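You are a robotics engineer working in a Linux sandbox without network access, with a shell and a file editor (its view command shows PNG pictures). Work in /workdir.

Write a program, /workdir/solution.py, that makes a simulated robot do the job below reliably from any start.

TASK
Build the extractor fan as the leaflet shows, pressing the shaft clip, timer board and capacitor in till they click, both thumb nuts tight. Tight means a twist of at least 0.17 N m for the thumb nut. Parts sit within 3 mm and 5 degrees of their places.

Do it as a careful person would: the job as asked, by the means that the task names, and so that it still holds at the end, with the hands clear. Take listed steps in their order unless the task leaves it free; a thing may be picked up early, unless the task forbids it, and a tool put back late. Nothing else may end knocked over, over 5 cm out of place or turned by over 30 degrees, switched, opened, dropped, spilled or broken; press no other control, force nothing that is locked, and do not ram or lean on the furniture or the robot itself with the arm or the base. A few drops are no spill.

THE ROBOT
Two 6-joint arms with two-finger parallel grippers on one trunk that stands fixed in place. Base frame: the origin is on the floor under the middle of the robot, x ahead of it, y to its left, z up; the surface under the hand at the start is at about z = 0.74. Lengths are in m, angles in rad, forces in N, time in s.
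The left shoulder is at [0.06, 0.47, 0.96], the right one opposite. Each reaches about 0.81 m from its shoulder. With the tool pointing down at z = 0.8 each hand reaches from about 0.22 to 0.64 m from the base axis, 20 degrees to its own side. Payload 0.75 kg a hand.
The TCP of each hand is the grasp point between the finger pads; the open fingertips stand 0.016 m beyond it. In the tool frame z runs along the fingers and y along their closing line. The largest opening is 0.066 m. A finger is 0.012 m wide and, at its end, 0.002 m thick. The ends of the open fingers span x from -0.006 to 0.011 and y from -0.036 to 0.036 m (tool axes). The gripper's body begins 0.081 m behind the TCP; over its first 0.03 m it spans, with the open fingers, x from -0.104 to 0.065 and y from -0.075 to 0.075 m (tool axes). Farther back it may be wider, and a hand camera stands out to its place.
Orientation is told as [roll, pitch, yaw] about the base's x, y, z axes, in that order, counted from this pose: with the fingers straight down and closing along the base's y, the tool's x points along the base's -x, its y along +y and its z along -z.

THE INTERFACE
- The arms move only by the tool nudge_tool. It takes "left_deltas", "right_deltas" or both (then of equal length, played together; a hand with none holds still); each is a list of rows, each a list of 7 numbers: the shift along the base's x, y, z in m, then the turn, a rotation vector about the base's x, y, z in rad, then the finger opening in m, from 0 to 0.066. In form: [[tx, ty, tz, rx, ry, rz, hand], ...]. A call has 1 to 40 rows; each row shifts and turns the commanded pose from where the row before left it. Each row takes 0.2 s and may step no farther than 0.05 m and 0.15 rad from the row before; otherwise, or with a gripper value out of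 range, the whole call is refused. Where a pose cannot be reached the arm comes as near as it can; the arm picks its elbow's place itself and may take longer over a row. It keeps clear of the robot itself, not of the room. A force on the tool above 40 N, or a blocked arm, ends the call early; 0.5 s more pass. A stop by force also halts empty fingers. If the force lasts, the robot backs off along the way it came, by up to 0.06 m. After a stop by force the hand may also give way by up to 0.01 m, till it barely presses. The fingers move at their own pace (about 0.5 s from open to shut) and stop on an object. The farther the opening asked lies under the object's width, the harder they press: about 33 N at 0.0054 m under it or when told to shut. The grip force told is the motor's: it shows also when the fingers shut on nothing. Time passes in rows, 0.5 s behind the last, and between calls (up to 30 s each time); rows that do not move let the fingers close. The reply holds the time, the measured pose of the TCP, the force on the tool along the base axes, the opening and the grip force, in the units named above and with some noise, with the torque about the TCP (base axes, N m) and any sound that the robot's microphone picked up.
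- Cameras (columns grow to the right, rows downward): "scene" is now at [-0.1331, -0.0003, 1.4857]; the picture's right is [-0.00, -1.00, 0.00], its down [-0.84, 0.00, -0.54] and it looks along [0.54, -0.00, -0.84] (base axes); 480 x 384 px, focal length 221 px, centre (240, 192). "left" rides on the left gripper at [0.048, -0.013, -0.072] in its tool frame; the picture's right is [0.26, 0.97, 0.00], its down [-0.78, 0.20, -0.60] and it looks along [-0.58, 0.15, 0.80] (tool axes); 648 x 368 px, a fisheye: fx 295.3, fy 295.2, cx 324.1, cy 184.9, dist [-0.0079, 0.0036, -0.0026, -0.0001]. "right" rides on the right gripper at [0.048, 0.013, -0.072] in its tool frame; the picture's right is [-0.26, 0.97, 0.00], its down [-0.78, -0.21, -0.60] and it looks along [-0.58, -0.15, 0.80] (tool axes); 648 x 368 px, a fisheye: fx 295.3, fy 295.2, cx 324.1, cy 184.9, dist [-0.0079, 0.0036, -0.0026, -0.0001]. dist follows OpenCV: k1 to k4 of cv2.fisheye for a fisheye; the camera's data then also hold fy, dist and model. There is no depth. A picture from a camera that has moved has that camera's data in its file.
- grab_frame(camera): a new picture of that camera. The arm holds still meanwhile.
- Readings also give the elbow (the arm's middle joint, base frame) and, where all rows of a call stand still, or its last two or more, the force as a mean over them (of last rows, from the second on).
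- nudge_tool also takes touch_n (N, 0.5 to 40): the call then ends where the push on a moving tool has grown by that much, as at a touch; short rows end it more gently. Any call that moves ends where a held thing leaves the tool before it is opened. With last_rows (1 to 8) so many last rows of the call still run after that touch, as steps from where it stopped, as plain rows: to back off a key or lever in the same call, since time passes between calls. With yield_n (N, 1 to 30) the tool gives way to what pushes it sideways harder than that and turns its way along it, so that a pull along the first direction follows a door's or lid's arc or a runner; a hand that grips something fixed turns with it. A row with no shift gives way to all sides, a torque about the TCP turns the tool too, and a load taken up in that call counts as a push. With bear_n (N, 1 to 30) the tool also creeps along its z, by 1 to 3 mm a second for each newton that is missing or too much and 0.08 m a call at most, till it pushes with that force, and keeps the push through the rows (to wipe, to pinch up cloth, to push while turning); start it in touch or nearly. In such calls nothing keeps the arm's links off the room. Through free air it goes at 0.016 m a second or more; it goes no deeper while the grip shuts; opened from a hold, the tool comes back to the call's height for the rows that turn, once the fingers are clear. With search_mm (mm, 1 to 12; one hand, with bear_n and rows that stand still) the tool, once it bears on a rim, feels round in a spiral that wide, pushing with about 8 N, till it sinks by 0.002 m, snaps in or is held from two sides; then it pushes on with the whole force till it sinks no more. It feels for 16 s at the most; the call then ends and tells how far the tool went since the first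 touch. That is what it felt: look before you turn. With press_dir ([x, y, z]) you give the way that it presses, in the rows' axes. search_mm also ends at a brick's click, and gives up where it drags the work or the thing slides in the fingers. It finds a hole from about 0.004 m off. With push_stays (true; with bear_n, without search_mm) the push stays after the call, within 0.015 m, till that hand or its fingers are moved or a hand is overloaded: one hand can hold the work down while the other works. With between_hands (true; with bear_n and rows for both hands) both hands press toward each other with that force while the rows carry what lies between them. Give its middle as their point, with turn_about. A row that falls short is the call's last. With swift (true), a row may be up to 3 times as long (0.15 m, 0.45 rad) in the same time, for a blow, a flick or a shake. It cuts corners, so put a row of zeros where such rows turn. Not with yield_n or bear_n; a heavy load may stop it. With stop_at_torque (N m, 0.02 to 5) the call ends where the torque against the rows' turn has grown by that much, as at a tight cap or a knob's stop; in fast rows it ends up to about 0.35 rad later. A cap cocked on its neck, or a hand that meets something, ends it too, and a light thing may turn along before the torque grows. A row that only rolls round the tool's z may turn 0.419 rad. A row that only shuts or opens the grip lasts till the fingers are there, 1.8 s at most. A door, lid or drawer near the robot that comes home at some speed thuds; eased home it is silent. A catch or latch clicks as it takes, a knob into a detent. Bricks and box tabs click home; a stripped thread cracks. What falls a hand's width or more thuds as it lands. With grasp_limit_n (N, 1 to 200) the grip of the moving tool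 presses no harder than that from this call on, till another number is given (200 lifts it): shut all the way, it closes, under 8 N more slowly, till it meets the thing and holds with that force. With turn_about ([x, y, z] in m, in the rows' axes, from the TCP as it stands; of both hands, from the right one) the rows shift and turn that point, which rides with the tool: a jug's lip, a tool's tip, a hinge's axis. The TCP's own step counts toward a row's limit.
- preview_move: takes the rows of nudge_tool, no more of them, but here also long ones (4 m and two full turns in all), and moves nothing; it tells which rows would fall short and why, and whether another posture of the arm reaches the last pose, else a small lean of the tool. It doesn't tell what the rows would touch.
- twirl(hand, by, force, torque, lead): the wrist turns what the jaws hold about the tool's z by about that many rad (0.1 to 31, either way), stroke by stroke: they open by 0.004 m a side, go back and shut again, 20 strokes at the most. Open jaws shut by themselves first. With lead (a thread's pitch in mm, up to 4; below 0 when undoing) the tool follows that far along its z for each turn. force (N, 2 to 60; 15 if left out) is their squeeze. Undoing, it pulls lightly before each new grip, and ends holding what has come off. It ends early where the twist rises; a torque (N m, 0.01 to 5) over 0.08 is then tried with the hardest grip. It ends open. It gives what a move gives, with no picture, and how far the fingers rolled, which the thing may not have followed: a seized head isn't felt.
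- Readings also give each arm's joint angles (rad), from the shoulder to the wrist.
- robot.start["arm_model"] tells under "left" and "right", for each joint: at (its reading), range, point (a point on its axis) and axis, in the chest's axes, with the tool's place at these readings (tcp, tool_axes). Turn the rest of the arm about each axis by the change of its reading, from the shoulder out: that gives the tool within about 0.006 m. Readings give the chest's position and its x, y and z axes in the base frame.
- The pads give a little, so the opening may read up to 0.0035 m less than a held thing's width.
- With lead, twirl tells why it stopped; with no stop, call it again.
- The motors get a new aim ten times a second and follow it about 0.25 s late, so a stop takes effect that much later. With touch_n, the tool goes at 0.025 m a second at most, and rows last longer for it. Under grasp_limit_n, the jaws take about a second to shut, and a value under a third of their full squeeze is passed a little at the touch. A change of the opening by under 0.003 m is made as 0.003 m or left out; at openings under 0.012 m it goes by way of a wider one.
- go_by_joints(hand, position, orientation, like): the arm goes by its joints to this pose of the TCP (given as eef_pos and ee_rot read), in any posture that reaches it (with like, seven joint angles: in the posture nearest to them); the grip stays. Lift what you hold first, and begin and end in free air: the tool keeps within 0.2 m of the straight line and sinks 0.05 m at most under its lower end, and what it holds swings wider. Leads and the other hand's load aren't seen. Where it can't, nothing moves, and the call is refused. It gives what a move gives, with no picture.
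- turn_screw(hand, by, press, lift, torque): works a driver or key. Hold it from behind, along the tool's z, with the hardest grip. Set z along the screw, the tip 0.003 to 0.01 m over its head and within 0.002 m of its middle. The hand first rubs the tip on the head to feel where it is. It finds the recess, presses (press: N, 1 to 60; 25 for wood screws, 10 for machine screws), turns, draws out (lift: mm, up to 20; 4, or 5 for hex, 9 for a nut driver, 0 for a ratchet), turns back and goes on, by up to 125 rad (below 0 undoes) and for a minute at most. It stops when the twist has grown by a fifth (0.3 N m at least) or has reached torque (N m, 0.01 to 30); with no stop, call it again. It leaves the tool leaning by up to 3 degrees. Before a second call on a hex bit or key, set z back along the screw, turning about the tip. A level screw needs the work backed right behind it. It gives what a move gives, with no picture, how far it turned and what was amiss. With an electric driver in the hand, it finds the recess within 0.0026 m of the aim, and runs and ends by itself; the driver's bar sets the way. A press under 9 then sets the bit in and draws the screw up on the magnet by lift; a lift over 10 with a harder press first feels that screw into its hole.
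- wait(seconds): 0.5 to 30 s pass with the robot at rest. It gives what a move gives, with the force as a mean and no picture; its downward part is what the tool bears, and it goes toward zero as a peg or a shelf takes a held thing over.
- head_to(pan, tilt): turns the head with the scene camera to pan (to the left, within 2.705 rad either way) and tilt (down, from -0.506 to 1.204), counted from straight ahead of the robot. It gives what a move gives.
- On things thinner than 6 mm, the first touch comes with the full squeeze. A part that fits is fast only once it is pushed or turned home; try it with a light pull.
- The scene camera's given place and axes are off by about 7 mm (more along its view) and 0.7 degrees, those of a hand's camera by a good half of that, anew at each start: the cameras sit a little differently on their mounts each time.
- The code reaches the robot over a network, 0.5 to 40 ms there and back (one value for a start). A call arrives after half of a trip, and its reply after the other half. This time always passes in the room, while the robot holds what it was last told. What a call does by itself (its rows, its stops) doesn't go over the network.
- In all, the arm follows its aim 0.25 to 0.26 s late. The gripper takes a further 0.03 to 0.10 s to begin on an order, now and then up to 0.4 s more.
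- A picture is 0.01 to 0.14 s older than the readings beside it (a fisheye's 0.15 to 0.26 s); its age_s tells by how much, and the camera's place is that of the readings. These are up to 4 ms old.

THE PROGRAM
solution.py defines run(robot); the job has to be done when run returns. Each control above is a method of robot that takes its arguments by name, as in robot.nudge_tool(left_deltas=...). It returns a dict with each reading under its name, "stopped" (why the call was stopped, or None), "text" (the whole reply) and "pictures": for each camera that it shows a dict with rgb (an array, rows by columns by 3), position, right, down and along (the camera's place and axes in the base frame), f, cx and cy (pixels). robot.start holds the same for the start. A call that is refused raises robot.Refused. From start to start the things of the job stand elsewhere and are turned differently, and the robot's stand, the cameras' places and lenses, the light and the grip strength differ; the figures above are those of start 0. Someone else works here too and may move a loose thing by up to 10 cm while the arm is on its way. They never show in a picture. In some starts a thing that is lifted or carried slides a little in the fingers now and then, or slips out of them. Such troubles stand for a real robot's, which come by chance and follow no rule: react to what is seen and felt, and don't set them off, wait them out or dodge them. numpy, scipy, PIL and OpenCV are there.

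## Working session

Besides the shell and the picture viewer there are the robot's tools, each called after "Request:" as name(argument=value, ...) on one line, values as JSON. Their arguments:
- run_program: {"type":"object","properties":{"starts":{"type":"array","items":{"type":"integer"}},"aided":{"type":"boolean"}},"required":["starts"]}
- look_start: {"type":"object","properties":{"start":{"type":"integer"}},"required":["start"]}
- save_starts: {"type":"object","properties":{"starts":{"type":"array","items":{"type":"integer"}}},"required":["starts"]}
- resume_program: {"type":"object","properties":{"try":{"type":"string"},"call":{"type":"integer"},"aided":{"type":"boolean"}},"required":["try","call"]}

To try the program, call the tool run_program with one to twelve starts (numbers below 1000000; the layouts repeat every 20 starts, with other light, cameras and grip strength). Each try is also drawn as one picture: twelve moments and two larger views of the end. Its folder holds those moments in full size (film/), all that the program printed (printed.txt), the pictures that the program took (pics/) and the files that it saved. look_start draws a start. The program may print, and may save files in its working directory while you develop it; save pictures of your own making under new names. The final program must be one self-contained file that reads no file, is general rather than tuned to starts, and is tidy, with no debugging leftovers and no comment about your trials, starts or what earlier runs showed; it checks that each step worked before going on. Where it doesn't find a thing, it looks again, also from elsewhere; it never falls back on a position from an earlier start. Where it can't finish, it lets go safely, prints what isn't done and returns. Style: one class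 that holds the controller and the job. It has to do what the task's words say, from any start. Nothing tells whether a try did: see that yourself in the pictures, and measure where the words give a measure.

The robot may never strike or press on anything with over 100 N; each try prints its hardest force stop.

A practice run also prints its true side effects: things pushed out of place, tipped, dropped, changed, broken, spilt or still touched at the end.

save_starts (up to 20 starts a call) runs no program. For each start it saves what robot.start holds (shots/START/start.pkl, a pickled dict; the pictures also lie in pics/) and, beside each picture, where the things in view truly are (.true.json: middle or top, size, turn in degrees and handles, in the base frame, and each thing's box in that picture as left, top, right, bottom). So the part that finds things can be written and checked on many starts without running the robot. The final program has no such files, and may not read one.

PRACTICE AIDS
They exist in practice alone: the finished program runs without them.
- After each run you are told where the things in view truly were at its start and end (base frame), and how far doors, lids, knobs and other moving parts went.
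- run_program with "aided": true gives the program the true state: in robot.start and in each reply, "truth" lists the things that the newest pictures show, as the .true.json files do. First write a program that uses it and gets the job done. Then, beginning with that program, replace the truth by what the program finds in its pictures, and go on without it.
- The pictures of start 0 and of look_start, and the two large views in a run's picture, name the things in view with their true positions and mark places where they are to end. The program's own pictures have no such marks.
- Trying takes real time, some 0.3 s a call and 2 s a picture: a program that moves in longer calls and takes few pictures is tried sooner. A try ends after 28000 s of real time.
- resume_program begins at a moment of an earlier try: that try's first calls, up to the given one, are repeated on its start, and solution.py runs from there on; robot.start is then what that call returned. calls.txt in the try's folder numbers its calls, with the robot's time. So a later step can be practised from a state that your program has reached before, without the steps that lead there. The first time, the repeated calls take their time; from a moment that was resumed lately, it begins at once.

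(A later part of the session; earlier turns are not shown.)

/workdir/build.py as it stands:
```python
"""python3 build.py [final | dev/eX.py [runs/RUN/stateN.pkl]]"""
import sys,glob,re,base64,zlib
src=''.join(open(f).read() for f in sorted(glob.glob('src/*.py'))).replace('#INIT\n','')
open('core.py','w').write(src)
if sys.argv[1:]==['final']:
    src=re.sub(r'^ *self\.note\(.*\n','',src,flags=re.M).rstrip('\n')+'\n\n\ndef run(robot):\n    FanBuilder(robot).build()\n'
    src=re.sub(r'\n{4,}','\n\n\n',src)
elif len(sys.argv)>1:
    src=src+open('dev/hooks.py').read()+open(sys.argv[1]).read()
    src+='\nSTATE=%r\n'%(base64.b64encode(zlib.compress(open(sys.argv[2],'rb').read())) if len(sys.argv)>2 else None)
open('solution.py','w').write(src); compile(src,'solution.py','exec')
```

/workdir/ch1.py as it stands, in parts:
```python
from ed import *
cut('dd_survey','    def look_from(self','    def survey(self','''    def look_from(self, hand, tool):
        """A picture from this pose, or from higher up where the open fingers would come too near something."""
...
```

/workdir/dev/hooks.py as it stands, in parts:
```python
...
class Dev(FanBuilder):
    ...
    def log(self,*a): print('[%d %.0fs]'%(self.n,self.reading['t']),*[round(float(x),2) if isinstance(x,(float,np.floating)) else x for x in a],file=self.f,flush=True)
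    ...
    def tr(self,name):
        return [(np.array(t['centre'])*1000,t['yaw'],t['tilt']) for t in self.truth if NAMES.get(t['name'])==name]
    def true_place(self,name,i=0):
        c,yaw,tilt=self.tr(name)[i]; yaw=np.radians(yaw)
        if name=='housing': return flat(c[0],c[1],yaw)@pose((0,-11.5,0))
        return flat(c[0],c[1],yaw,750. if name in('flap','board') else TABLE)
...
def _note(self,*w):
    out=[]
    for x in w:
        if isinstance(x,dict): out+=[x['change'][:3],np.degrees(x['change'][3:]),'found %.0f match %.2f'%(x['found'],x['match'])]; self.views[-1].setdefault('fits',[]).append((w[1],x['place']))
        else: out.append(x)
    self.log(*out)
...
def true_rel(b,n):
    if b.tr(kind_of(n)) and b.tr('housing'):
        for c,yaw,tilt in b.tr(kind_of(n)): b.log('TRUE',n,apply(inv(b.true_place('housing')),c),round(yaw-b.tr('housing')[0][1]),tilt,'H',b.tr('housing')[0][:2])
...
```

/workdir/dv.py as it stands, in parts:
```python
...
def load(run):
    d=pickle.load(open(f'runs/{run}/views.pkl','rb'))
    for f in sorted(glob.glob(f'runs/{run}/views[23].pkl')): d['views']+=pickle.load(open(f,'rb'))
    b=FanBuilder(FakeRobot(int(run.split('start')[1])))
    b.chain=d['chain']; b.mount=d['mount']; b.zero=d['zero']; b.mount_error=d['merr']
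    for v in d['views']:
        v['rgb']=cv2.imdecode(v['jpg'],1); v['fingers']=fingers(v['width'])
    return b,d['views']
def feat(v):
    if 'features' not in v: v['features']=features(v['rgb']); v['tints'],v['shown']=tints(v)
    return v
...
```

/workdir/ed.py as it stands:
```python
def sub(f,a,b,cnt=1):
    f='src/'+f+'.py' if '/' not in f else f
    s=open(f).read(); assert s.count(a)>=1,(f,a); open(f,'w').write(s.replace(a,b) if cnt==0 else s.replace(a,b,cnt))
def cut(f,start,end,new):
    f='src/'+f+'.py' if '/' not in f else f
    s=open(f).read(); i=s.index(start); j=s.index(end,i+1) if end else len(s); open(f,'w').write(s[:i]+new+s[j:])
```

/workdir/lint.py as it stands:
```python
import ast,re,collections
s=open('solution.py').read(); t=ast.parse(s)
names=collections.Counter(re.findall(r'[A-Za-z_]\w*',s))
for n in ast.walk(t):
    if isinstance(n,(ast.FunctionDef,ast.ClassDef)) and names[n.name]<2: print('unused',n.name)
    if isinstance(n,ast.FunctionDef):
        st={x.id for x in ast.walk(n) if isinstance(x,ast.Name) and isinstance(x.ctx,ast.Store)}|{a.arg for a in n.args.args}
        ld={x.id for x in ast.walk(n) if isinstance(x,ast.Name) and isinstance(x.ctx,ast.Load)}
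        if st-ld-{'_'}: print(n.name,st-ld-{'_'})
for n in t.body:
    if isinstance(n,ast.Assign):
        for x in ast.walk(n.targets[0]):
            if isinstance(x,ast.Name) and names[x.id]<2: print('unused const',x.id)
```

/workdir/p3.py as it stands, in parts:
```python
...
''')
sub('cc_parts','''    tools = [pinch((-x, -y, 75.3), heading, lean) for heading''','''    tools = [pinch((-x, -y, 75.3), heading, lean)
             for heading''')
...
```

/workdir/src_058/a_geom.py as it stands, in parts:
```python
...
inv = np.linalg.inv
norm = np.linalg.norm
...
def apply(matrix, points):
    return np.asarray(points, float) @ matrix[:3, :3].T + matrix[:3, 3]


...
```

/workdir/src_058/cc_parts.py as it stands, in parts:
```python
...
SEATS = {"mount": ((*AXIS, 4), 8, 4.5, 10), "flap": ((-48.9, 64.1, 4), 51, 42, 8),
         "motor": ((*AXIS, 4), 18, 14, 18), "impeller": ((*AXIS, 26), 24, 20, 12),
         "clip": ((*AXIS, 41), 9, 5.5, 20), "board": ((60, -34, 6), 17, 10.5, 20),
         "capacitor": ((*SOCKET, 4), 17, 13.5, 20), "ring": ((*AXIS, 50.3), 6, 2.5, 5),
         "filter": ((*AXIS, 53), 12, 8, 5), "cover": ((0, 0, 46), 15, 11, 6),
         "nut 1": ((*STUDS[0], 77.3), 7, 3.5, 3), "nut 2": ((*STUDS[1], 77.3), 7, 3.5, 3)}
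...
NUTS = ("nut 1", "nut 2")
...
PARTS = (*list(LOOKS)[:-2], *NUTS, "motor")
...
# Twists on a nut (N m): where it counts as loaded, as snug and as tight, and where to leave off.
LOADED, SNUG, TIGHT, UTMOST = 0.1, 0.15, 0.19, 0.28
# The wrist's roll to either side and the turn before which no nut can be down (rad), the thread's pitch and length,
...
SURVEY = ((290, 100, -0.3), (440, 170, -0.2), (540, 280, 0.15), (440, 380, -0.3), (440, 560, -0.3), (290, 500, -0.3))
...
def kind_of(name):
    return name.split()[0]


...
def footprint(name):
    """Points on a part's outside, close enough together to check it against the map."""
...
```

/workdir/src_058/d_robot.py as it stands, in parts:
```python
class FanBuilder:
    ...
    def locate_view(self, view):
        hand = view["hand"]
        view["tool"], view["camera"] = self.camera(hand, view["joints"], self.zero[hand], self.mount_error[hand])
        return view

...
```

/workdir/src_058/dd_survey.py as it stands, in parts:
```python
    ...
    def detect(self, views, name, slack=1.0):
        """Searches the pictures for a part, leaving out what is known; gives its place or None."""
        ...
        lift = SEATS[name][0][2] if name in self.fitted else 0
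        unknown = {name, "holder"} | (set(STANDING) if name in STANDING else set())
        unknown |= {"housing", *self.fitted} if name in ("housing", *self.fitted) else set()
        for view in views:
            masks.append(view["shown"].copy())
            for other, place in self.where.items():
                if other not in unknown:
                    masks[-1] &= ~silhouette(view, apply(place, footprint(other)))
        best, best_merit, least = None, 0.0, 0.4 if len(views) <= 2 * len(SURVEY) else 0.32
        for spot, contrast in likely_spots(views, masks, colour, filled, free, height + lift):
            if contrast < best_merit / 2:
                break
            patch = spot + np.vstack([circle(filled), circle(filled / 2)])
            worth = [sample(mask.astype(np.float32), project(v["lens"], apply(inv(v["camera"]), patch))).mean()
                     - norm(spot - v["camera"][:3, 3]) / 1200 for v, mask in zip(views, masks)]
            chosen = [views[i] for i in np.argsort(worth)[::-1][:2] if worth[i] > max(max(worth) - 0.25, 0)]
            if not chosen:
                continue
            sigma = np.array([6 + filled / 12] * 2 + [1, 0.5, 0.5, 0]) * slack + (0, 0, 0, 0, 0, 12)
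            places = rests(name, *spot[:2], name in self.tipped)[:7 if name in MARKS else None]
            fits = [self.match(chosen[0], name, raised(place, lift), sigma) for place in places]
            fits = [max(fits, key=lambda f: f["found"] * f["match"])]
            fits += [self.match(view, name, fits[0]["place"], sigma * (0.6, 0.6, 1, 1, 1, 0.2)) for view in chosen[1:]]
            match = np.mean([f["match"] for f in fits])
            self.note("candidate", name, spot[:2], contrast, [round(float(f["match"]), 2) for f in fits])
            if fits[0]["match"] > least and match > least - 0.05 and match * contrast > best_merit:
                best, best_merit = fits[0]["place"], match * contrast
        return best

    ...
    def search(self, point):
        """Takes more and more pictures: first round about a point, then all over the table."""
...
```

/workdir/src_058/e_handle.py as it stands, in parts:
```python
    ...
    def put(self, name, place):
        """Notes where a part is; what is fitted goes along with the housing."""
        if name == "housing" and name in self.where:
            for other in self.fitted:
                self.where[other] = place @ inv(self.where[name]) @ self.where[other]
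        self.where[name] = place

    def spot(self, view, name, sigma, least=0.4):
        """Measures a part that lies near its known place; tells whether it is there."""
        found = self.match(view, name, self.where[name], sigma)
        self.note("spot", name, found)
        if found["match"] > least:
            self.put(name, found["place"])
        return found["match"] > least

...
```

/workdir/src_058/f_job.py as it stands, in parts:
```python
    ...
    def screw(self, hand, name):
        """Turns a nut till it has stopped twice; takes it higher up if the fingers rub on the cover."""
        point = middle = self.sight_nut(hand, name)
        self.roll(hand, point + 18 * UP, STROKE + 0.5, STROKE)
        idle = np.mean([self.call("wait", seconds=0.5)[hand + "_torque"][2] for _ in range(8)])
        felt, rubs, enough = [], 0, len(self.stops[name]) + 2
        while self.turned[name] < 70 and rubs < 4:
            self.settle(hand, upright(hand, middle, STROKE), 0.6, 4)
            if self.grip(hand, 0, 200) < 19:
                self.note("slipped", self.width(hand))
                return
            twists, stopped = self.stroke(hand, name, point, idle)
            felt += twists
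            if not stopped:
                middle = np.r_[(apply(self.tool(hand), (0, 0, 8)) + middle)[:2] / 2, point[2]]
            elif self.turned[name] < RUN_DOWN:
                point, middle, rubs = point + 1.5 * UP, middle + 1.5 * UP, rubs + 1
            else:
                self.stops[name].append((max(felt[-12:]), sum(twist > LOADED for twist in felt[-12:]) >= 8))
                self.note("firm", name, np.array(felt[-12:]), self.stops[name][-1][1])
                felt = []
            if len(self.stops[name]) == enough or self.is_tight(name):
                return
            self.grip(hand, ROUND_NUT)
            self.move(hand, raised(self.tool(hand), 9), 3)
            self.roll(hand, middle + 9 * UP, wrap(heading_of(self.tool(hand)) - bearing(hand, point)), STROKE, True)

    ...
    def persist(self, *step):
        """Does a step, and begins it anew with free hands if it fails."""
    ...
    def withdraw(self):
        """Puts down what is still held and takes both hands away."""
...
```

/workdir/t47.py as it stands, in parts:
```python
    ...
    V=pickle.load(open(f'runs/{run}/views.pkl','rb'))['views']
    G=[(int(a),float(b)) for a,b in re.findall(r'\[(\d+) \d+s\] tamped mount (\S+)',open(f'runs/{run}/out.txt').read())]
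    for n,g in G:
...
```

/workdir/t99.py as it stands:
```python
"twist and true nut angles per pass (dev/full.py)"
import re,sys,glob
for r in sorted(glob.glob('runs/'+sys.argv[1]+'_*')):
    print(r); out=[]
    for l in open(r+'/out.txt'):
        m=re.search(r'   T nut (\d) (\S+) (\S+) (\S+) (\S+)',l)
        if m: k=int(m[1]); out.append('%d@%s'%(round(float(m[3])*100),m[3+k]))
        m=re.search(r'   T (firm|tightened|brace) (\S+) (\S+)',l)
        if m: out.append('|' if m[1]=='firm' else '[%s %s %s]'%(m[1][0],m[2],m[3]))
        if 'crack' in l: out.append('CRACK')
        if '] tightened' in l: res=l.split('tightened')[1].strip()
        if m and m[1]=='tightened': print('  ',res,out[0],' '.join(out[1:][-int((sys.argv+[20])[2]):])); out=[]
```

```bash
cd /workdir && cat dev/e77.py | head -30; cat dev/hooks.py; sed -n '/def spot_housing/,/^    def /p;/def spot(/,/^    def /p' src/*.py
```

```text
def experiment(b):
    c=b.tr('leaflet')[0][0]; b.log(c)
    b.park('right')
    for dy in (110,0,-90):
        T=within_reach('left',tool_at((c[0]-170,c[1]+dy,935),0,1.75))
        b.travel('left',T); v=b.look('left'); cv2.imwrite(f'leaf{dy}.png',v['rgb'][...,::-1]); b.log(v['camera'])
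    for t in (0.62,):
        r=b.robot.head_to(pan=0.0,tilt=t); cv2.imwrite('head.png',b.robot.grab_frame(camera='scene')['pictures']['scene']['rgb'][...,::-1])

import pickle, time, traceback
np.set_printoptions(precision=2,suppress=True,linewidth=220)
NAMES={'fan housing':'housing','draught flap':'flap','rubber motor mount':'mount','fan motor':'motor','blue impeller':'impeller','grey inlet ring':'ring','round lint filter':'filter','grille cover':'cover','red shaft clip':'clip','timer board':'board','capacitor':'capacitor','thumb nut':'nut','small slotted holder':'holder','leaflet':'leaflet'}
class Dev(FanBuilder):
    def __init__(self,robot):
        self.f=open('out.txt','w'); self.n=0; self.views=[]; self.truth=robot.start.get('truth',[]); self.t0=time.process_time()
        super().__init__(robot)
    def log(self,*a): print('[%d %.0fs]'%(self.n,self.reading['t']),*[round(float(x),2) if isinstance(x,(float,np.floating)) else x for x in a],file=self.f,flush=True)
    def call(self,control,**k):
        r=super().call(control,**k); self.n+=1
        if control=='grab_frame': self.pic={a:b for a,b in r['pictures'][k['camera']].items() if a!='rgb'}
        if r.get('truth'): self.truth=r['truth']
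        if control!='grab_frame':
            odd=[l for l in r['text'].split('\n') if l and not l.startswith(('t:','left_','right_','chest','head','left joints','right joints'))]
            if odd or r['stopped']: self.log('  !!',control,r['stopped'],odd)
        return r
    def look(self,hand,*a,**k):
        v=super().look(hand,*a,**k); v['n']=self.n; v['pic']=self.pic; v['read']={a:b for a,b in self.reading.items() if a.startswith(hand)}
        import copy
        self.views.append({**{a:b for a,b in v.items() if a not in('features','fingers','rgb','tints','shown')},'jpg':cv2.imencode('.png',v['rgb'])[1],'truth':self.truth,'where':copy.deepcopy(self.where),'held':copy.deepcopy(self.held),'fitted':list(self.fitted)})
        return v
    def tr(self,name):
        return [(np.array(t['centre'])*1000,t['yaw'],t['tilt']) for t in self.truth if NAMES.get(t['name'])==name]
    def true_place(self,name,i=0):
        c,yaw,tilt=self.tr(name)[i]; yaw=np.radians(yaw)
        if name=='housing': return flat(c[0],c[1],yaw)@pose((0,-11.5,0))
        return flat(c[0],c[1],yaw,750. if name in('flap','board') else TABLE)
    def save(self):
        self.log('cpu',time.process_time()-self.t0)
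        pickle.dump(self.views[85:170],open('views2.pkl','wb')); pickle.dump(self.views[170:],open('views3.pkl','wb'))
        pickle.dump(dict(views=self.views[:85],zero=self.zero,merr=self.mount_error,mount=self.mount,lag=self.lag,chain=self.chain),open('views.pkl','wb'))
    def state(self,name):
        pickle.dump({k:v for k,v in self.__dict__.items() if k not in('robot','f','views','reading','persist') and not callable(v)}|{'reading':{a:b for a,b in self.reading.items() if a not in('pictures','truth')}},open(name,'wb'))
def _note(self,*w):
    out=[]
    for x in w:
        if isinstance(x,dict): out+=[x['change'][:3],np.degrees(x['change'][3:]),'found %.0f match %.2f'%(x['found'],x['match'])]; self.views[-1].setdefault('fits',[]).append((w[1],x['place']))
        else: out.append(x)
    self.log(*out)
Dev.note=_note
def calib(b,h):
    H=b.where['housing']; c=H[:3,3]; az=bearing(h,c)
    for dh,lean,back,z in ((0,0.1,40,170),(0.9,0.0,20,140),(-0.9,0.0,20,140),(0,0.5,110,130),(0.7,0.45,90,150),(-0.7,0.45,90,150),(1.9,0,10,140),(-1.9,0,10,140)):
        hd=az+dh; T0=tool_at(c+[0,0,z]-back*np.array([np.cos(hd),np.sin(hd),0]),hd,lean); T=within_reach(h,T0)
        if not np.isfinite(strain(h,T[None])[0]) or (norm(T-T0)>60 and abs(dh)>1): continue
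        b.travel(h,T); v=b.look(h); n=sum(s['hand']==h for s in b.sightings)
        ok=b.sight_housing(v,(10,10,6,3,3,3) if n<3 else (3,3,3,1,1,1),3000 if n<3 else 600)
        if not ok: b.log('sight failed',dh,lean)
    b.log(h,b.zero[h]*1000,b.mount_error[h][:3],b.mount_error[h][3:]*1000,b.where['housing'][:2,3],norm(b.calibrate(),axis=1))
def take_truth(b):
    for n in NAMES.values():
        for i,(c,yaw,tilt) in enumerate(b.tr(n)):
            if n=='leaflet': continue
            T=b.true_place(n,i)
            if n=='capacitor': T=T@pose((0,0,12.5),(0,np.pi/2,0))@pose((0,0,-27))
            if n=='board': T=T@pose((-5.5,0,0),(0,0.02,0))
            k=n
            if n=='nut': k='nut 1' if 'nut 1' not in b.where or norm(b.where['nut 1'][:2,3]-T[:2,3])<5 else 'nut 2'
            b.where.setdefault(k,T)
def aided_start(b):
    take_truth(b)
    for h in HANDS: b.park(h)
    for h in HANDS:
        for y in(100,400):
            b.travel(h,tool_at((380,y if h=='left' else -y,1020),0,0.2)); b.look(h); take_truth(b)
        b.park(h)
    b.log(sorted(b.where))
def run(robot):
    if STATE:
        import base64,zlib
        b=Dev.__new__(Dev); d=pickle.loads(zlib.decompress(base64.b64decode(STATE)))
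        b.tipped={'capacitor'}; b.__dict__.update(d); b.robot=robot; b.f=open('out.txt','w'); b.views=[]; b.reading={**d.get('reading',{}),**robot.start}; b.t0=time.process_time()
        if 'left_eef_pos' not in b.reading: b.reading.update(robot.wait(seconds=0.5)); b.n+=1
    else: b=Dev(robot)
    try: experiment(b)
    except Exception: b.log(traceback.format_exc()); print('EXC',traceback.format_exc()[-300:])
    b.state(f'state{b.n}.pkl'); b.save()
def true_rel(b,n):
    if b.tr(kind_of(n)) and b.tr('housing'):
        for c,yaw,tilt in b.tr(kind_of(n)): b.log('TRUE',n,apply(inv(b.true_place('housing')),c),round(yaw-b.tr('housing')[0][1]),tilt,'H',b.tr('housing')[0][:2])
MID={'housing':(0,11.5,42),'flap':(0,0,31),'mount':(0,0,8.6),'motor':(0,0,23),'impeller':(0,0,10.5),'ring':(0,0,7),'filter':(0,0,7),'cover':(0,0,20.4),'clip':(0,0,6),'board':(5.6,0,29),'capacitor':(0,0,27),'nut':(0,0,7)}
def _check(self,hand,view):
    FanBuilder.check_hold(self,hand,view)
    view=self.views[-1]; n,hold=self.held[hand]; P=view['tool']@hold; c=apply(P,MID[kind_of(n)]); T=self.tr(kind_of(n))
    if T:
        t=min(T,key=lambda t:norm(t[0]-c)); e=c-t[0]
        if n!='housing' and self.tr('housing') and norm(c[:2]-self.where['housing'][:2,3])<130:
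            F=dict(self.views[-1].get('fits',[])); e[:2]-=(apply(self.where['housing'],MID['housing'])-self.tr('housing')[0][0])[:2]
        else: e[:2]=0
        self.log('inhand',n,'below tcp',view['tool'][2,3]-t[0][2],'tilt',t[2],np.degrees(tilt_of(P)),'err',e,'w',self.width(hand))
Dev.check_hold=_check
    def spot(self, view, name, sigma, least=0.4):
        """Measures a part that lies near its known place; tells whether it is there."""
        found = self.match(view, name, self.where[name], sigma)
        self.note("spot", name, found)
        if found["match"] > least:
            self.put(name, found["place"])
        return found["match"] > least

    def spot_housing(self, view, sigma):
    def spot_housing(self, view, sigma):
        """Measures the housing, by its cover once that is on; tells whether it is there."""
        name = "cover" if "cover" in self.fitted else "housing"
        found = self.match(view, name, self.where[name], sigma)
        if found["match"] < 0.72:
            wider = self.match(view, name, self.where[name], (6, 6, 3, 0.8, 0.8, 3), 2000)
            found = wider if wider["match"] > max(found["match"] + 0.05, 0.5) else found
        self.note("spot", name, found)
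        if found["match"] > 0.4:
            self.put("housing", found["place"] @ inv(self.where[name]) @ self.where["housing"])
        return found["match"] > 0.4

    def lose(self, hand):
```

```bash
cd /workdir && cat > dev/e78.py <<'E'
def ang(b,n):
    if b.tr('nut') and b.tr('housing'):
        for c,yaw,tilt in b.tr('nut'):
            p=apply(inv(b.true_place('housing')),c)
            if norm(p[:2]-SEATS[n][0][:2])<5: return round(yaw-b.tr('housing')[0][1])%360
def watch(b):
    def note(*w):
        _note(b,*w)
        if w[0]=='turn' and (w[2]>36.9 or w[2]<1.2):
            b.log('   T',w[1],'%.2f %.2f'%(w[2],w[4]),ang(b,'nut 1'),ang(b,'nut 2'))
        if w[0] in('firm','tightened','brace'): b.log('   T',w[0],ang(b,'nut 1'),ang(b,'nut 2'))
    b.note=note
def experiment(b):
    """nuts on the bare studs, no cover"""
    watch(b)
    b.persist(b.find_parts); b.persist(b.place_housing)
    for n in NUTS:
        b.log('===== fit',n); b.persist(b.fit_nut,n); true_rel(b,n)
    b.stops={n:[] for n in NUTS}
    for n in NUTS: b.persist(b.turn_nut,n); true_rel(b,n)
    b.withdraw()
E
python3 build.py dev/e78.py
```

```text
(no output)
```

Request:
run_program(starts=[1023,1029], aided=true)

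```text
start 1023: the program ran to its end; ended at 1168 s after 627 calls; force stops 0; side effects: none; picture: runs/059_start1023/film.png
truly, at the start (base frame, m): fan housing middle [0.544, 0.019, 0.782], turned 1.0 degrees; draught flap middle [0.443, -0.133, 0.781], turned -110.0 degrees; rubber motor mount middle [0.649, 0.166, 0.748], turned 73.0 degrees; fan motor middle [0.428, 0.225, 0.763], turned -176.0 degrees; blue impeller middle [0.475, 0.511, 0.75], turned 50.0 degrees; grey inlet ring middle [0.708, 0.339, 0.747], turned -125.0 degrees; round lint filter middle [0.271, -0.177, 0.747], turned -128.0 degrees; grille cover middle [0.558, -0.356, 0.76], turned -76.0 degrees; red shaft clip middle [0.312, 0.255, 0.746], turned -174.0 degrees; timer board middle [0.483, -0.147, 0.779], turned 160.0 degrees; capacitor middle [0.312, -0.318, 0.752], turned -105.0 degrees; thumb nut middle [0.49, 0.174, 0.747], turned 31.0 degrees; thumb nut middle [0.546, 0.326, 0.747], turned -94.0 degrees; small slotted holder middle [0.465, -0.14, 0.756], turned -110.0 degrees
truly, at the end (base frame, m): fan housing middle [0.316, 0.02, 0.782], turned -125.0 degrees; draught flap middle [0.443, -0.133, 0.781], turned -110.0 degrees; rubber motor mount middle [0.649, 0.166, 0.748], turned 73.0 degrees; fan motor middle [0.428, 0.225, 0.763], turned -176.0 degrees; blue impeller middle [0.475, 0.511, 0.75], turned 50.0 degrees; grey inlet ring middle [0.708, 0.339, 0.747], turned -125.0 degrees; round lint filter middle [0.271, -0.177, 0.747], turned -128.0 degrees; grille cover middle [0.558, -0.356, 0.76], turned -76.0 degrees; red shaft clip middle [0.312, 0.255, 0.746], turned -174.0 degrees; timer board middle [0.483, -0.147, 0.779], turned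 160.0 degrees; capacitor middle [0.312, -0.318, 0.752], turned -105.0 degrees; thumb nut middle [0.3, 0.123, 0.819], turned 0.0 degrees; thumb nut middle [0.313, -0.069, 0.819], turned -140.0 degrees

start 1029: the program ran to its end; ended at 1197 s after 652 calls; force stops 0; side effects: none; picture: runs/059_start1029/film.png
truly, at the start (base frame, m): fan housing middle [0.549, 0.06, 0.782], turned -93.0 degrees; draught flap middle [0.492, -0.111, 0.781], turned -97.0 degrees; rubber motor mount middle [0.377, 0.158, 0.748], turned -21.0 degrees; fan motor middle [0.346, 0.273, 0.763], turned 63.0 degrees; blue impeller middle [0.332, 0.399, 0.75], turned -13.0 degrees; grey inlet ring middle [0.6, 0.423, 0.747], turned 115.0 degrees; round lint filter middle [0.37, -0.05, 0.747], turned 127.0 degrees; grille cover middle [0.701, -0.212, 0.76], turned 156.0 degrees; red shaft clip middle [0.536, 0.279, 0.746], turned -71.0 degrees; timer board middle [0.533, -0.116, 0.779], turned 173.0 degrees; capacitor middle [0.521, -0.339, 0.752], turned -31.0 degrees; thumb nut middle [0.348, 0.068, 0.747], turned 84.0 degrees; thumb nut middle [0.432, 0.357, 0.747], turned 178.0 degrees; small slotted holder middle [0.514, -0.114, 0.756], turned -97.0 degrees
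truly, at the end (base frame, m): fan housing middle [0.326, -0.069, 0.782], turned -98.0 degrees; draught flap middle [0.492, -0.111, 0.781], turned -97.0 degrees; rubber motor mount middle [0.377, 0.158, 0.748], turned -21.0 degrees; fan motor middle [0.346, 0.273, 0.763], turned 63.0 degrees; blue impeller middle [0.332, 0.399, 0.75], turned -13.0 degrees; round lint filter middle [0.358, -0.213, 0.747], turned 112.0 degrees; grille cover middle [0.701, -0.212, 0.76], turned 156.0 degrees; red shaft clip middle [0.536, 0.279, 0.746], turned -71.0 degrees; timer board middle [0.533, -0.116, 0.779], turned 173.0 degrees; capacitor middle [0.521, -0.339, 0.752], turned -31.0 degrees; thumb nut middle [0.363, -0.15, 0.819], turned 33.0 degrees; thumb nut middle [0.265, 0.015, 0.819], turned 125.0 degrees
```

```bash
cd /workdir && python3 t99.py 059 60 | cut -c1-700; grep -h "\] turn" runs/059_start1023/out.txt | sed -n '30,60p' | cut -c1-150
```

```text
runs/059_start1023
   nut 1 [0.31 0.   0.27 0.  ] False [b 346 None] 1@281 -2@21 7@12 11@3 21@355 24@348 31@345 25@345 | 27@345 14@345 1@345 | [t 345 None]
   nut 2 [0.33 0.   0.26 0.  ] False [b 345 125] -3@62 -1@161 2@152 11@144 17@136 27@129 33@125 | 26@124 11@124 | [t 345 124]
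   nut 1 [0.29 0.   0.   0.  ] False [b 345 124] 29@345 | | [t 346 125]
   nut 2 [0.26 0.   0.28 0.  ] False [b 345 125] 26@124 -3@125 | 28@125 -2@125 | [t 345 125]
runs/059_start1029
   nut 1 [0.36 0.   0.24 0.  ] False [b 131 None] 3@65 -1@160 9@152 23@144 18@137 36@131 28@130 | 16@131 7@131 23@130 24@130 13@131 13@131 | [t 131 None]
   nut 2 [0.29 0.   0.21 0.  ] False [b 131 223] 3@160 0@266 2@257 3@249 14@240 25@232 28@225 29@222 | 21@223 9@222 | [t 130 222]
   nut 1 [0.22 0.   0.17 0.  ] False [b 130 222] 21@130 8@130 15@130 22@131 12@131 | 17@130 3@130 | [t 130 222]
   nut 2 [0.28 0.   0.16 0.  ] False [b 131 223] 28@223 27@223 2@223 | 16@223 -1@223 | [t 131 223]
[264 544s] turn nut 1 33.0 0.0 0.03 22.0 [-0.51  0.99  0.16] [0.23, -0.71, 4.23] [0.82, 3.46, -2.39]
[265 546s] turn nut 1 34.1 -1.1 0.01 22.0 [-1.2   0.95  0.02] [0.15, -0.47, 3.84] [0.67, 2.16, -2.8]
[266 548s] turn nut 1 34.25 -1.25 -0.01 22.0 [-1.1   0.95  0.02] [0.49, -0.15, 5.09] [-0.34, 1.08, -1.76]
[267 549s] turn nut 1 34.4 -1.4 0.03 22.0 [-1.1   0.96  0.03] [0.54, 0.26, 5.45] [0.56, 1.38, -1.66]
[268 550s] turn nut 1 34.55 -1.55 0.05 22.0 [-1.3   1.25  0.01] [-0.08, -1.19, 4.45] [1.03, 3.11, -1.8]
[269 552s] turn nut 1 34.7 -1.7 0.01 22.0 [-1.08  1.31 -0.02] [0.41, -1.23, 3.83] [0.4, 2.98, -0.01]
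[270 553s] turn nut 1 34.85 -1.85 0.0 22.0 [-1.08  1.31 -0.02] [0.21, -0.06, 3.97] [-0.13, 0.89, 0.77]
[271 554s] turn nut 1 35.0 -2.0 0.02 22.0 [-0.88  1.29 -0.03] [0.36, -0.2, 6.45] [-0.19, 1.24, -1.83]
[272 556s] turn nut 1 35.15 -2.15 0.01 22.0 [-0.68  1.18  0.06] [0.79, -1.4, 3.52] [-0.88, 1.77, -0.73]
[273 557s] turn nut 1 35.2 -2.2 0.03 22.0 [-0.77  1.1   0.07] [0.08, -1.23, 4.53] [-0.56, 0.05, -0.54]
[279 571s] turn nut 1 35.35 2.05 0.02 22.0 [-0.59  1.06  0.14] [-0.51, -0.77, 4.18] [1.09, 3.95, -1.83]
[280 572s] turn nut 1 35.5 1.9 0.02 22.0 [-0.79  0.99  0.07] [0.48, -0.94, 2.68] [1.01, 2.9, 1.58]
[281 574s] turn nut 1 35.65 1.75 0.01 22.0 [-1.71  0.81 -0.02] [-0.39, -1.53, 2.96] [-0.31, 1.41, -1.2]
[282 575s] turn nut 1 35.8 1.6 0.01 22.0 [-1.51  0.81 -0.02] [0.58, 0.03, 5.07] [-0.18, 0.56, -1.69]
[283 576s] turn nut 1 35.95 1.45 0.0 22.0 [-1.51  0.8   0.07] [0.04, -0.86, 4.37] [-1.33, -0.3, -1.56]
[284 578s] turn nut 1 36.1 1.3 0.05 22.0 [-1.42  0.81 -0.12] [0.11, -1.33, 2.2] [-1.46, -1.33, -0.07]
[285 579s] turn nut 1 36.25 1.15 0.01 22.0 [-0.8   1.11  0.08] [0.46, -0.87, 4.61] [0.43, 2.02, -1.88]
[286 580s] turn nut 1 36.4 1.0 0.05 22.0 [-0.9   1.12  0.09] [0.54, -1.33, 2.69] [1.04, 3.08, -0.13]
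[287 581s] turn nut 1 36.55 0.85 0.02 22.0 [-0.8   1.13  0.11] [0.83, -0.95, 5.09] [0.09, 2.82, -1.81]
[288 583s] turn nut 1 36.7 0.7 0.02 22.0 [-1.52  0.75 -0.08] [0.1, -1.99, 3.02] [0.03, 2.43, -2.55]
[289 584s] turn nut 1 36.85 0.55 0.01 22.0 [-1.62  0.66 -0.08] [0.38, -0.85, 4.03] [-1.02, 0.74, -2.14]
[290 585s] turn nut 1 37.0 0.4 -0.02 22.0 [-1.62  0.66 -0.07] [0.79, -0.36, 4.36] [-0.93, 0.31, -1.49]
[291 587s] turn nut 1 37.15 0.25 0.07 22.0 [-1.61  0.77 -0.07] [0.45, -1.02, 5.4] [-0.58, 1.38, -2.39]
[292 588s] turn nut 1 37.3 0.1 0.11 22.0 [-1.51  0.77 -0.07] [0.74, -0.97, 4.88] [-1.33, 1.1, -2.38]
[293 589s] turn nut 1 37.45 -0.05 0.21 22.0 [-1.51  0.76 -0.08] [0.2, -0.49, 4.54] [-0.65, 0.62, -1.88]
[294 590s] turn nut 1 37.6 -0.2 0.24 22.0 [-1.61  0.75 -0.08] [0.11, -0.3, 5.08] [-0.41, 0.6, -1.74]
[295 592s] turn nut 1 37.75 -0.35 0.31 22.4 [-1.92  0.57 -0.17] [0.1, -0.89, 4.16] [-1.77, 0.35, 2.52]
[296 593s] turn nut 1 37.9 -0.5 0.25 22.8 [-1.42  0.44 -0.2 ] [0.64, 0.35, 5.44] [-1.69, -0.15, 2.14]
[305 608s] turn nut 1 38.05 2.05 0.27 22.8 [-3.03  1.24 -0.09] [0.31, -0.08, 4.42] [0.64, 1.99, -2.05]
[306 610s] turn nut 1 38.2 1.9 0.14 22.8 [-2.81  1.22 -0.11] [0.32, -0.95, 4.8] [0.91, 3.29, -0.83]
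[307 611s] turn nut 1 38.35 1.75 0.01 22.0 [-1.41  0.63 -0.11] [-0.18, -0.2, 4.96] [-0.21, -0.12, -1.16]
```

```bash
cd /workdir; cat > t102.py <<'E'
from dv import *
import copy
def go(run,ns,name,slack,where=None):
    b,V=load(run)
    views=[feat(v) for v in V if v['n'] in ns]
    b.where=copy.deepcopy(views[-1]['where']) if where is None else where; b.fitted=views[-1]['fitted']
    m=b.match
    def match(v,n,p,s,t=600):
        f=m(v,n,p,s,t); print('    view',v['n'],n,'found %.0f match %.2f'%(f['found'],f['match']),f['place'][:2,3]); return f
    b.note=lambda *w: print(*w)
    for n in name:
        b.match=match if n=='housing' else m
        p=b.detect(views,n,slack); print('=>',n,None if p is None else p[:3,3])
        if p is not None: b.put(n,p)
go('056_start1028',range(27),['cover','housing'],3.0,{})
E
python3 build.py dev/full.py; python3 t102.py | awk '/^    view/{if($5>best){best=$5;l=$0};next}{print l; print; best=0; l=""}' | cut -c1-160
```

```text
candidate cover [ 592. -194.] 0.7414968 [0.91, 0.84]

candidate cover [ 760. -410.] 0.50095785 [0.18, 0.14]

candidate cover [784.   4.] 0.45758623 [0.52]

candidate cover [ 586. -122.] 0.44707263 [0.83, 0.91]

candidate cover [394. 286.] 0.43668786 [0.26, 0.22]

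candidate cover [ 622. -260.] 0.33368063 [0.91, 0.9]

=> cover [ 600.3  -193.11  741.47]
    view 22 housing found 100 match 0.22 [ 723.29 -409.3 ]
candidate housing [ 754. -398.] 0.51828605 [0.22, 0.19]
    view 5 housing found 365 match 0.82 [409.16 295.84]
candidate housing [394. 286.] 0.5161483 [0.82, 0.81]
    view 3 housing found 87 match 0.64 [800.16  25.96]
candidate housing [784.   4.] 0.4941439 [0.84]
    view 24 housing found 92 match 0.22 [ 763.21 -572.58]
candidate housing [ 772. -620.] 0.33438814 [0.22]
    view 7 housing found 97 match 0.21 [796.27 271.94]
candidate housing [784. 304.] 0.32735768 [0.22, 0.13]
    view 13 housing found 72 match 0.18 [623.24 504.45]
candidate housing [640. 508.] 0.32603455 [0.18, 0.1]
    view 5 housing found 365 match 0.82 [409.15 295.85]
candidate housing [460. 310.] 0.30964252 [0.82, 0.81]
    view 24 housing found 100 match 0.22 [ 669.14 -578.92]
candidate housing [ 700. -620.] 0.28539902 [0.22]
    view 5 housing found 365 match 0.82 [409.15 295.85]
candidate housing [448. 238.] 0.26015797 [0.82, 0.77]
    view 5 housing found 106 match 0.26 [793.81 112.53]
candidate housing [766.  76.] 0.23795551 [0.26]

=> housing [409.16 295.84 751.71]
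```

```bash
cd /workdir && cat > /tmp/p.py <<'E'
from ed import *
sub('dd_survey','''        best, best_merit, least = None, 0.0, 0.4 if len(views) <= 2 * len(SURVEY) else 0.32
''','''        best, best_merit, faint, least = None, 0.0, 0.0, 0.4 if len(views) <= 2 * len(SURVEY) else 0.32
''')
sub('dd_survey','''            if contrast < best_merit / 2:
''','''            if contrast < faint:
''')
sub('dd_survey','''            self.note("candidate", name, spot[:2], contrast, [round(float(f["match"]), 2) for f in fits])
            if fits[0]["match"] > least and match > least - 0.05 and match * contrast > best_merit:
                best, best_merit = fits[0]["place"], match * contrast
''','''            merit = match * contrast * np.sqrt(max(f["found"] for f in fits))
            self.note("candidate", name, spot[:2], contrast, [round(float(f["match"]), 2) for f in fits], merit)
            if fits[0]["match"] > least and match > least - 0.05 and merit > best_merit:
                best, best_merit, faint = fits[0]["place"], merit, match * contrast / 2.5
''')
sub('cc_parts','LOADED, SNUG, TIGHT, UTMOST = 0.1, 0.15, 0.19, 0.28','LOADED, SNUG, TIGHT, UTMOST = 0.09, 0.15, 0.18, 0.28')
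sub('f_job','sum(twist > LOADED for twist in felt[-12:]) >= 8','sum(twist > LOADED for twist in felt[-20:]) >= 8')
E
PYTHONPATH=. python3 /tmp/p.py && python3 build.py dev/full.py && cat > t103.py <<'E'
"regression of detect on recorded surveys: compares with the places the run went on with"
from dv import *
import copy,re,os
for run in sys.argv[1:]:
    run=os.path.basename(run); b,V=load(run)
    n0=int(re.search(r'\[(\d+) \d+s\] ===== place_housing',open(f'runs/{run}/out.txt').read())[1])
    S=pickle.load(open(f'runs/{run}/state{n0}.pkl','rb')); b.zero=S['zero']; b.mount_error=S['mount_error']
    views=[b.locate_view(feat(v)) for v in V[:2*len(SURVEY)]]
    b.where={'housing':S['where']['housing']}; b.note=lambda *w:None; out=[]
    for n in PARTS:
        if n in b.where: continue
        p=S['where'][n] if n=='flap' else b.detect(views,n)
        if p is None: out.append(n+' NONE'); continue
        b.put(n,p); mid=lambda T:apply(T,footprint(n).mean(0))[:2]
        d=min(norm(mid(p)-mid(S['where'][k])) for k in S['where'] if kind_of(k)==kind_of(n))
        if d>8: out.append('%s %.0f'%(n,d))
    print(run,out,flush=True)
E
(OMP_NUM_THREADS=1 timeout 570 python3 t103.py runs/058_start* > a.txt 2>&1 &) ; OMP_NUM_THREADS=1 timeout 570 python3 t103.py runs/056_start* > b.txt 2>&1; sleep 5; cat a.txt b.txt
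```

```text
058_start1011 ['board 11']
058_start1016 []
058_start1017 ['board 11']
058_start1020 []
058_start1021 ['board 11']
058_start1022 ['board 11']
058_start1023 []
058_start1024 ['board 11']
058_start1026 ['board 11']
058_start1029 []
058_start1035 ['board 11']
056_start1007 ['board 11']
056_start1011 ['board 11']
056_start1012 ['board 11']
056_start1013 []
056_start1016 []
056_start1017 ['board 11']
056_start1018 ['board 11']
056_start1019 ['board 11']
056_start1025 ['board 11']
056_start1028 ['board 11']
056_start1030 ['board 11']
056_start1034 ['board 11']
```

```bash
cd /workdir && sed -i "s/^go('056.*/go('056_start1028',range(27),['cover','housing'],3.0,{}); go('058_start1020',[109],['housing'],2.0)/" t102.py && python3 t102.py | grep -v "^    view" | grep -v cover | cut -c1-120; grep -h "spot housing" runs/05[3-9]*/out.txt | sed 's/.*match //' | sort -n | awk '{a[NR]=$1}END{print NR; for(i=1;i<=25;i++)printf a[i]" "; print ""; print a[int(NR*.01)],a[int(NR*.05)],a[int(NR*.5)]}'; cat src/e_handle.py
```

```text
candidate housing [ 754. -398.] 0.51828605 [0.22, 0.19] 1.0684216085464668
candidate housing [394. 286.] 0.5161483 [0.82, 0.81] 8.001221238329135
candidate housing [784.   4.] 0.4941439 [0.84] 3.688686913907156
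candidate housing [ 772. -620.] 0.33438814 [0.22] 0.7057634571189783
candidate housing [784. 304.] 0.32735768 [0.22, 0.13] 0.5683743674504451
candidate housing [640. 508.] 0.32603455 [0.18, 0.1] 0.3741226205593657
candidate housing [460. 310.] 0.30964252 [0.82, 0.81] 4.799280231878932
candidate housing [ 700. -620.] 0.28539902 [0.22] 0.622286410432739
candidate housing [448. 238.] 0.26015797 [0.82, 0.77] 3.9333182097877626
candidate housing [766.  76.] 0.23795551 [0.26] 0.631693258566869
candidate housing [ 778. -332.] 0.18651858 [0.25, 0.16] 0.3836779550766356
candidate housing [382. 214.] 0.18147628 [0.82, 0.77] 2.7441194729101053
=> housing [409.16 295.84 751.71]
candidate housing [784. 364.] 0.23543648 [0.49] 0.9371764102358726
candidate housing [712. 370.] 0.1435179 [0.16] 0.18407821470335253
candidate housing [628. 136.] 0.1334406 [0.82] 2.0942061095855955
candidate housing [562. 160.] 0.08683176 [0.82] 1.3621548077424455
=> housing [627.64 141.43 740.04]
922
0.00 0.01 0.22 0.31 0.63 0.64 0.65 0.66 0.67 0.68 0.69 0.69 0.70 0.70 0.70 0.70 0.70 0.71 0.71 0.71 0.71 0.71 0.71 0.71 0.72 
0.67 0.75 0.85

    # ------------------------------------------------------------ keeping track

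    def blockers(self, view, *without):
        if "cover" in without and "cover" in self.fitted:
            without = set(without) | {"housing", *self.fitted} - set(NUTS)
        things = [(place, SHAPES[kind_of(name)]["solids"]) for name, place in self.where.items()
                  if name not in without and norm(place[:2, 3] - view["camera"][:2, 3]) < 350]
        held = self.held[view["hand"]]
        if held and held[0] not in without:
            things.append((view["tool"] @ held[1], SHAPES[kind_of(held[0])]["solids"]))
        return things

    def seat(self, name):
        """Where a part belongs; one that goes onto another goes where the top of that was seen."""
        point = np.array(SEATS[name][0], float)
        point[2] -= min(self.turned.get(name, 0) * PITCH / (2 * np.pi), THREAD)
        base = {"impeller": "motor", "clip": "impeller", "filter": "ring"}.get(name)
        if base in self.fitted:
            point[:2] = apply(inv(self.where["housing"]) @ self.where[base], (0, 0, footprint(base)[:, 2].max()))[:2]
        return self.where["housing"] @ pose(point)

    def put(self, name, place):
        """Notes where a part is; what is fitted goes along with the housing."""
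        if name == "housing" and name in self.where:
            for other in self.fitted:
                self.where[other] = place @ inv(self.where[name]) @ self.where[other]
        self.where[name] = place

    def spot(self, view, name, sigma, least=0.4):
        """Measures a part that lies near its known place; tells whether it is there."""
        found = self.match(view, name, self.where[name], sigma)
        self.note("spot", name, found)
        if found["match"] > least:
            self.put(name, found["place"])
        return found["match"] > least

    def spot_housing(self, view, sigma):
        """Measures the housing, by its cover once that is on; tells whether it is there."""
        name = "cover" if "cover" in self.fitted else "housing"
        found = self.match(view, name, self.where[name], sigma)
        if found["match"] < 0.72:
            wider = self.match(view, name, self.where[name], (6, 6, 3, 0.8, 0.8, 3), 2000)
            found = wider if wider["match"] > max(found["match"] + 0.05, 0.5) else found
        self.note("spot", name, found)
        if found["match"] > 0.4:
            self.put("housing", found["place"] @ inv(self.where[name]) @ self.where["housing"])
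        return found["match"] > 0.4

    def lose(self, hand):
        """Notes that a part has left the hand."""
        name, hold = self.held[hand]
        self.where[name], self.held[hand] = flat(*(self.tool(hand) @ hold)[:2, 3]), None
        if kind_of(name) in ROLLING:
            self.tipped.add(name)
        raise self.Lost(name)

    def fit_hold(self, view, hold, sigma, tries=600):
        """Measures the part in the fingers, near a supposed hold."""
        name, tool = self.held[view["hand"]][0], view["tool"]
        pads = tool @ pose((2, 0, 9))
        found = fit(view, self.shape(name), tool @ hold, sigma, pads, self.blockers(view, name), tries)
        return {**found, "hold": inv(tool) @ found["place"]}

    def check_hold(self, hand, view):
        """Measures how the part lies in the fingers: about as it was taken, unless two pictures show that it slid."""
        name = self.held[hand][0]
        width, play = HANDLING[kind_of(name)][0], np.array(PLAY.get(name, FIRM), float)
        found = self.fit_hold(view, self.taken[hand], play)
        slid = self.fit_hold(view, self.taken[hand], play + SLIDE, 3000)
        self.note("hold", name, found, "slid", slid)
        if slid["match"] > max(0.5, found["match"] + 0.15) and slid["found"] > 1.2 * found["found"] + 4:
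            self.move(hand, within_reach(hand, raised(view["tool"], 30)), 8)
            view = self.look(hand)
            found, slid = (self.fit_hold(view, hold, play) for hold in (self.taken[hand], slid["hold"]))
            self.note("hold again", name, found, "slid", slid)
            if slid["match"] > max(0.45, found["match"] + 0.1) and slid["found"] > 1.15 * found["found"] + 2:
                found, self.taken[hand] = slid, slid["hold"]
                self.note("SLID", name)
        if self.width(hand) < width / 3 and (width > 5 or found["match"] < 0.4):
            self.lose(hand)
        if found["match"] > 0.3:
            self.held[hand] = name, found["hold"]

    # ------------------------------------------------------------ handling

    def park(self, hand):
        target = tool_at((300, 540 if hand == "left" else -540, 960), 0)
        if norm(self.tool(hand)[:3, 3] - target[:3, 3]) > 40:
            self.travel(hand, target)

    def load(self, hand):
        return self.reading[hand + "_mean force"][2]

    def gap(self, hand, target):
        return self.tool(hand)[2, 3] - target[2, 3]

    def lower(self, hand, target, force=5.0, step=4.0):
        """Goes down toward the target till something bears that force; tells how far above it the tool stays."""
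        free, gaps = self.load(hand), [np.inf, np.inf, self.gap(hand, target)]
        while gaps[-1] > 0.3 and gaps[-3] - gaps[-1] > 0.3 and self.load(hand) - free < force:
            self.move(hand, raised(target, max(gaps[-1] - step, -1)), 1.5, learn=False)
            gaps.append(self.gap(hand, target))
            self.note("lower", self.tool(hand)[:3, 3] - target[:3, 3], self.reading[hand + "_mean force"])
        return gaps[-1]

    def bear(self, hand, target, force):
        """Presses down ever harder, following what gives way, till a click; tells how far above the target it ends."""
        level, gap = 0.0, self.gap(hand, target)
        for _ in range(12):
            if self.clicked or gap < -4:
                break
            before, level, last = level, min(level + 6, force), gap
            self.press(hand, raised(target, gap), level, 3, before)
            gap = self.gap(hand, target)
            self.note("bear", level, self.tool(hand)[:3, 3] - target[:3, 3], self.reading[hand + "_mean force"])
            if before == force and last - gap < 0.3:
                break
        if level:
            self.press(hand, self.tool(hand), 1, 2, level)
        return gap

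    def pick(self, hand, name, grip):
        """Takes a part, looking at it on the way, and lifts it a little; one that lies askew is squared up gently."""
        tool = self.options(hand, name, self.where[name], self.maps(name), [grip])[1][0]
        hold = inv(tool) @ self.where[name]
        rise = apply(self.where[name], footprint(name))[:, 2].max() + 6 - apply(tool, (7, 0, TIP))[2]
        slant = 1.3 if name in STANDING else 0.3
        view = self.look_from(hand, within_reach(hand, raised(tool, rise + 18)))
        if not self.spot(view, name, (6, 6, 1, slant, slant, 4)):
            raise self.Lost(name)
        self.grip(hand, grip[1] + 14, 200)
        self.settle(hand, raised(self.where[name] @ inv(hold), rise), 1.0, 3)
        if not self.spot(self.look(hand), name, (1.5, 1.5, 1, 0.3, 0.3, 1), 0.3):
            raise self.Lost(name)
        tool = self.where[name] @ inv(hold)
        self.move(hand, raised(tool, 3), 6)
        self.settle(hand, tool, 0.6, 4)
        if 0.3 < abs(hold[1, 2]) < 0.95:
            self.grip(hand, 0, 7)
        if 0.3 < abs(hold[1, 2]) < 0.6:
            hold = pose((2, 0, 10), np.cross(hold[:3, 2], hold[:3, 2] * (1.1, 0, 1.1))) @ pose((-2, 0, -10)) @ hold
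        self.grip(hand, 0, HANDLING[kind_of(name)][2])
        self.source[hand] = self.tool(hand)
        offset = twist_of(inv(self.source[hand]) @ tool) * (1, 0, 1, 0, 1, 0)
        self.taken[hand] = pose(offset[:3], offset[3:]) @ hold
        self.held[hand] = name, self.taken[hand]
        del self.where[name]
        self.note("grip", name, self.width(hand), self.reading[hand + "_finger_force"], twist_of(inv(tool) @ self.tool(hand)))
        self.move(hand, within_reach(hand, raised(self.tool(hand), 30)), 6)
        self.check_hold(hand, self.look(hand))

    def let_go(self, hand, room=9.0):
        self.grip(hand, self.width(hand) + room)
        self.move(hand, within_reach(hand, raised(self.tool(hand), 35)), 8)

    def release(self, hand):
        name, hold = self.held[hand]
        self.where[name], self.held[hand] = self.tool(hand) @ hold, None
        self.let_go(hand)

    def actual_grasp(self, hand):
        return inv(self.held[hand][1]), self.width(hand), 0.0

    def posed(self, hand, place):
        """The best of the like places for the part in the hand; None if the hand gets at none of them."""
        name, hold = self.held[hand]
        cost, tool = self.options(hand, name, place, margins(self.heights() - LEEWAY), [self.actual_grasp(hand)], 8.0)
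        if np.isfinite(cost[0]):
            return tool[0] @ hold
        self.note("no clear pose", name)
        return place if name in STANDING else None

    def set_down(self, hand, place=None):
        """Puts the held part on the table: at this place if the hand gets there, else at a free one or at its last."""
        name = self.held[hand][0]
        place = None if place is None else self.posed(hand, place)
        if place is None:
            rest = self.best_rest(name, self.heights(), [self.actual_grasp(hand)], [hand])
            place = None if rest is None else self.posed(hand, rest)
        if place is None:
            self.put_back(hand)
            raise self.Lost(name)
        self.travel(hand, within_reach(hand, raised(place, 24) @ inv(self.held[hand][1])))
        self.check_hold(hand, self.look(hand))
        tool = place @ inv(self.held[hand][1])
        self.settle(hand, raised(tool, 4), 1.0, 3)
        self.lower(hand, raised(tool, -3), 7 if name == "housing" else 3, 3)
        self.release(hand)
        self.where[name] = place

    def put_back(self, hand):
        """Returns the held part to where it was taken."""
        tool = self.source[hand]
        self.travel(hand, within_reach(hand, raised(tool, 40)))
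        self.settle(hand, raised(tool, 25), 0.6, 4)
        self.lower(hand, raised(tool, -2), 7 if self.held[hand][0] == "housing" else 3, 3)
        self.release(hand)

    def make_way(self, name):
        """Moves a neighbour aside if no hand gets at the part otherwise."""
        place = self.where[name]
        if np.isfinite(self.rate(name, place, self.maps(name)).min()):
            return
        for other in sorted(self.where, key=lambda n: norm(self.where[n][:2, 3] - place[:2, 3])):
            if other not in (name, "housing", "holder", *STANDING, *self.fitted) \
                    and np.isfinite(self.rate(name, place, self.maps(name, other)).min()):
                return self.put_aside(other, flat(*place[:2, 3]), [drum(170, 0, 5)])

    def put_aside(self, name, place, solids):
        """Moves a part off the ground that these solids cover."""
        rest = self.best_rest(name, np.maximum(self.heights(name), relief([(place, solids)])))
        if rest is None:
            raise self.Failed(f"there is no room to put the {name} aside")
        self.set_down(self.bring(name, rest, False), rest)

    def bring(self, name, goal, seated):
        """Takes a part, regrasping it as needed, till a hand holds it in a way fit for the goal; gives that hand."""
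        for _ in range(8):
            if name in self.tipped and name not in MARKS:
                self.inspect(name)
            self.make_way(name)
            hand, grip, place, final = self.route(name, goal, seated)
            if final and name == "cover" and seated:
                self.preview_seat(hand, grip)
            self.pick(hand, name, grip)
            if final and self.posed(hand, goal) is not None:
                return hand
            self.set_down(hand, None if final else place)
        raise self.Failed(f"the {name} could not be brought near")
```

```bash
cd /workdir && python3 build.py final && python3 lint.py; awk 'length>120' solution.py | wc -l; wc -l solution.py; python3 build.py dev/full.py; rm -rf src_060; cp -r src src_060; df -h . | tail -1
```

```text
unused __init__
0
1995 solution.py
/dev/vda        252G   12G   70G  15% /
```

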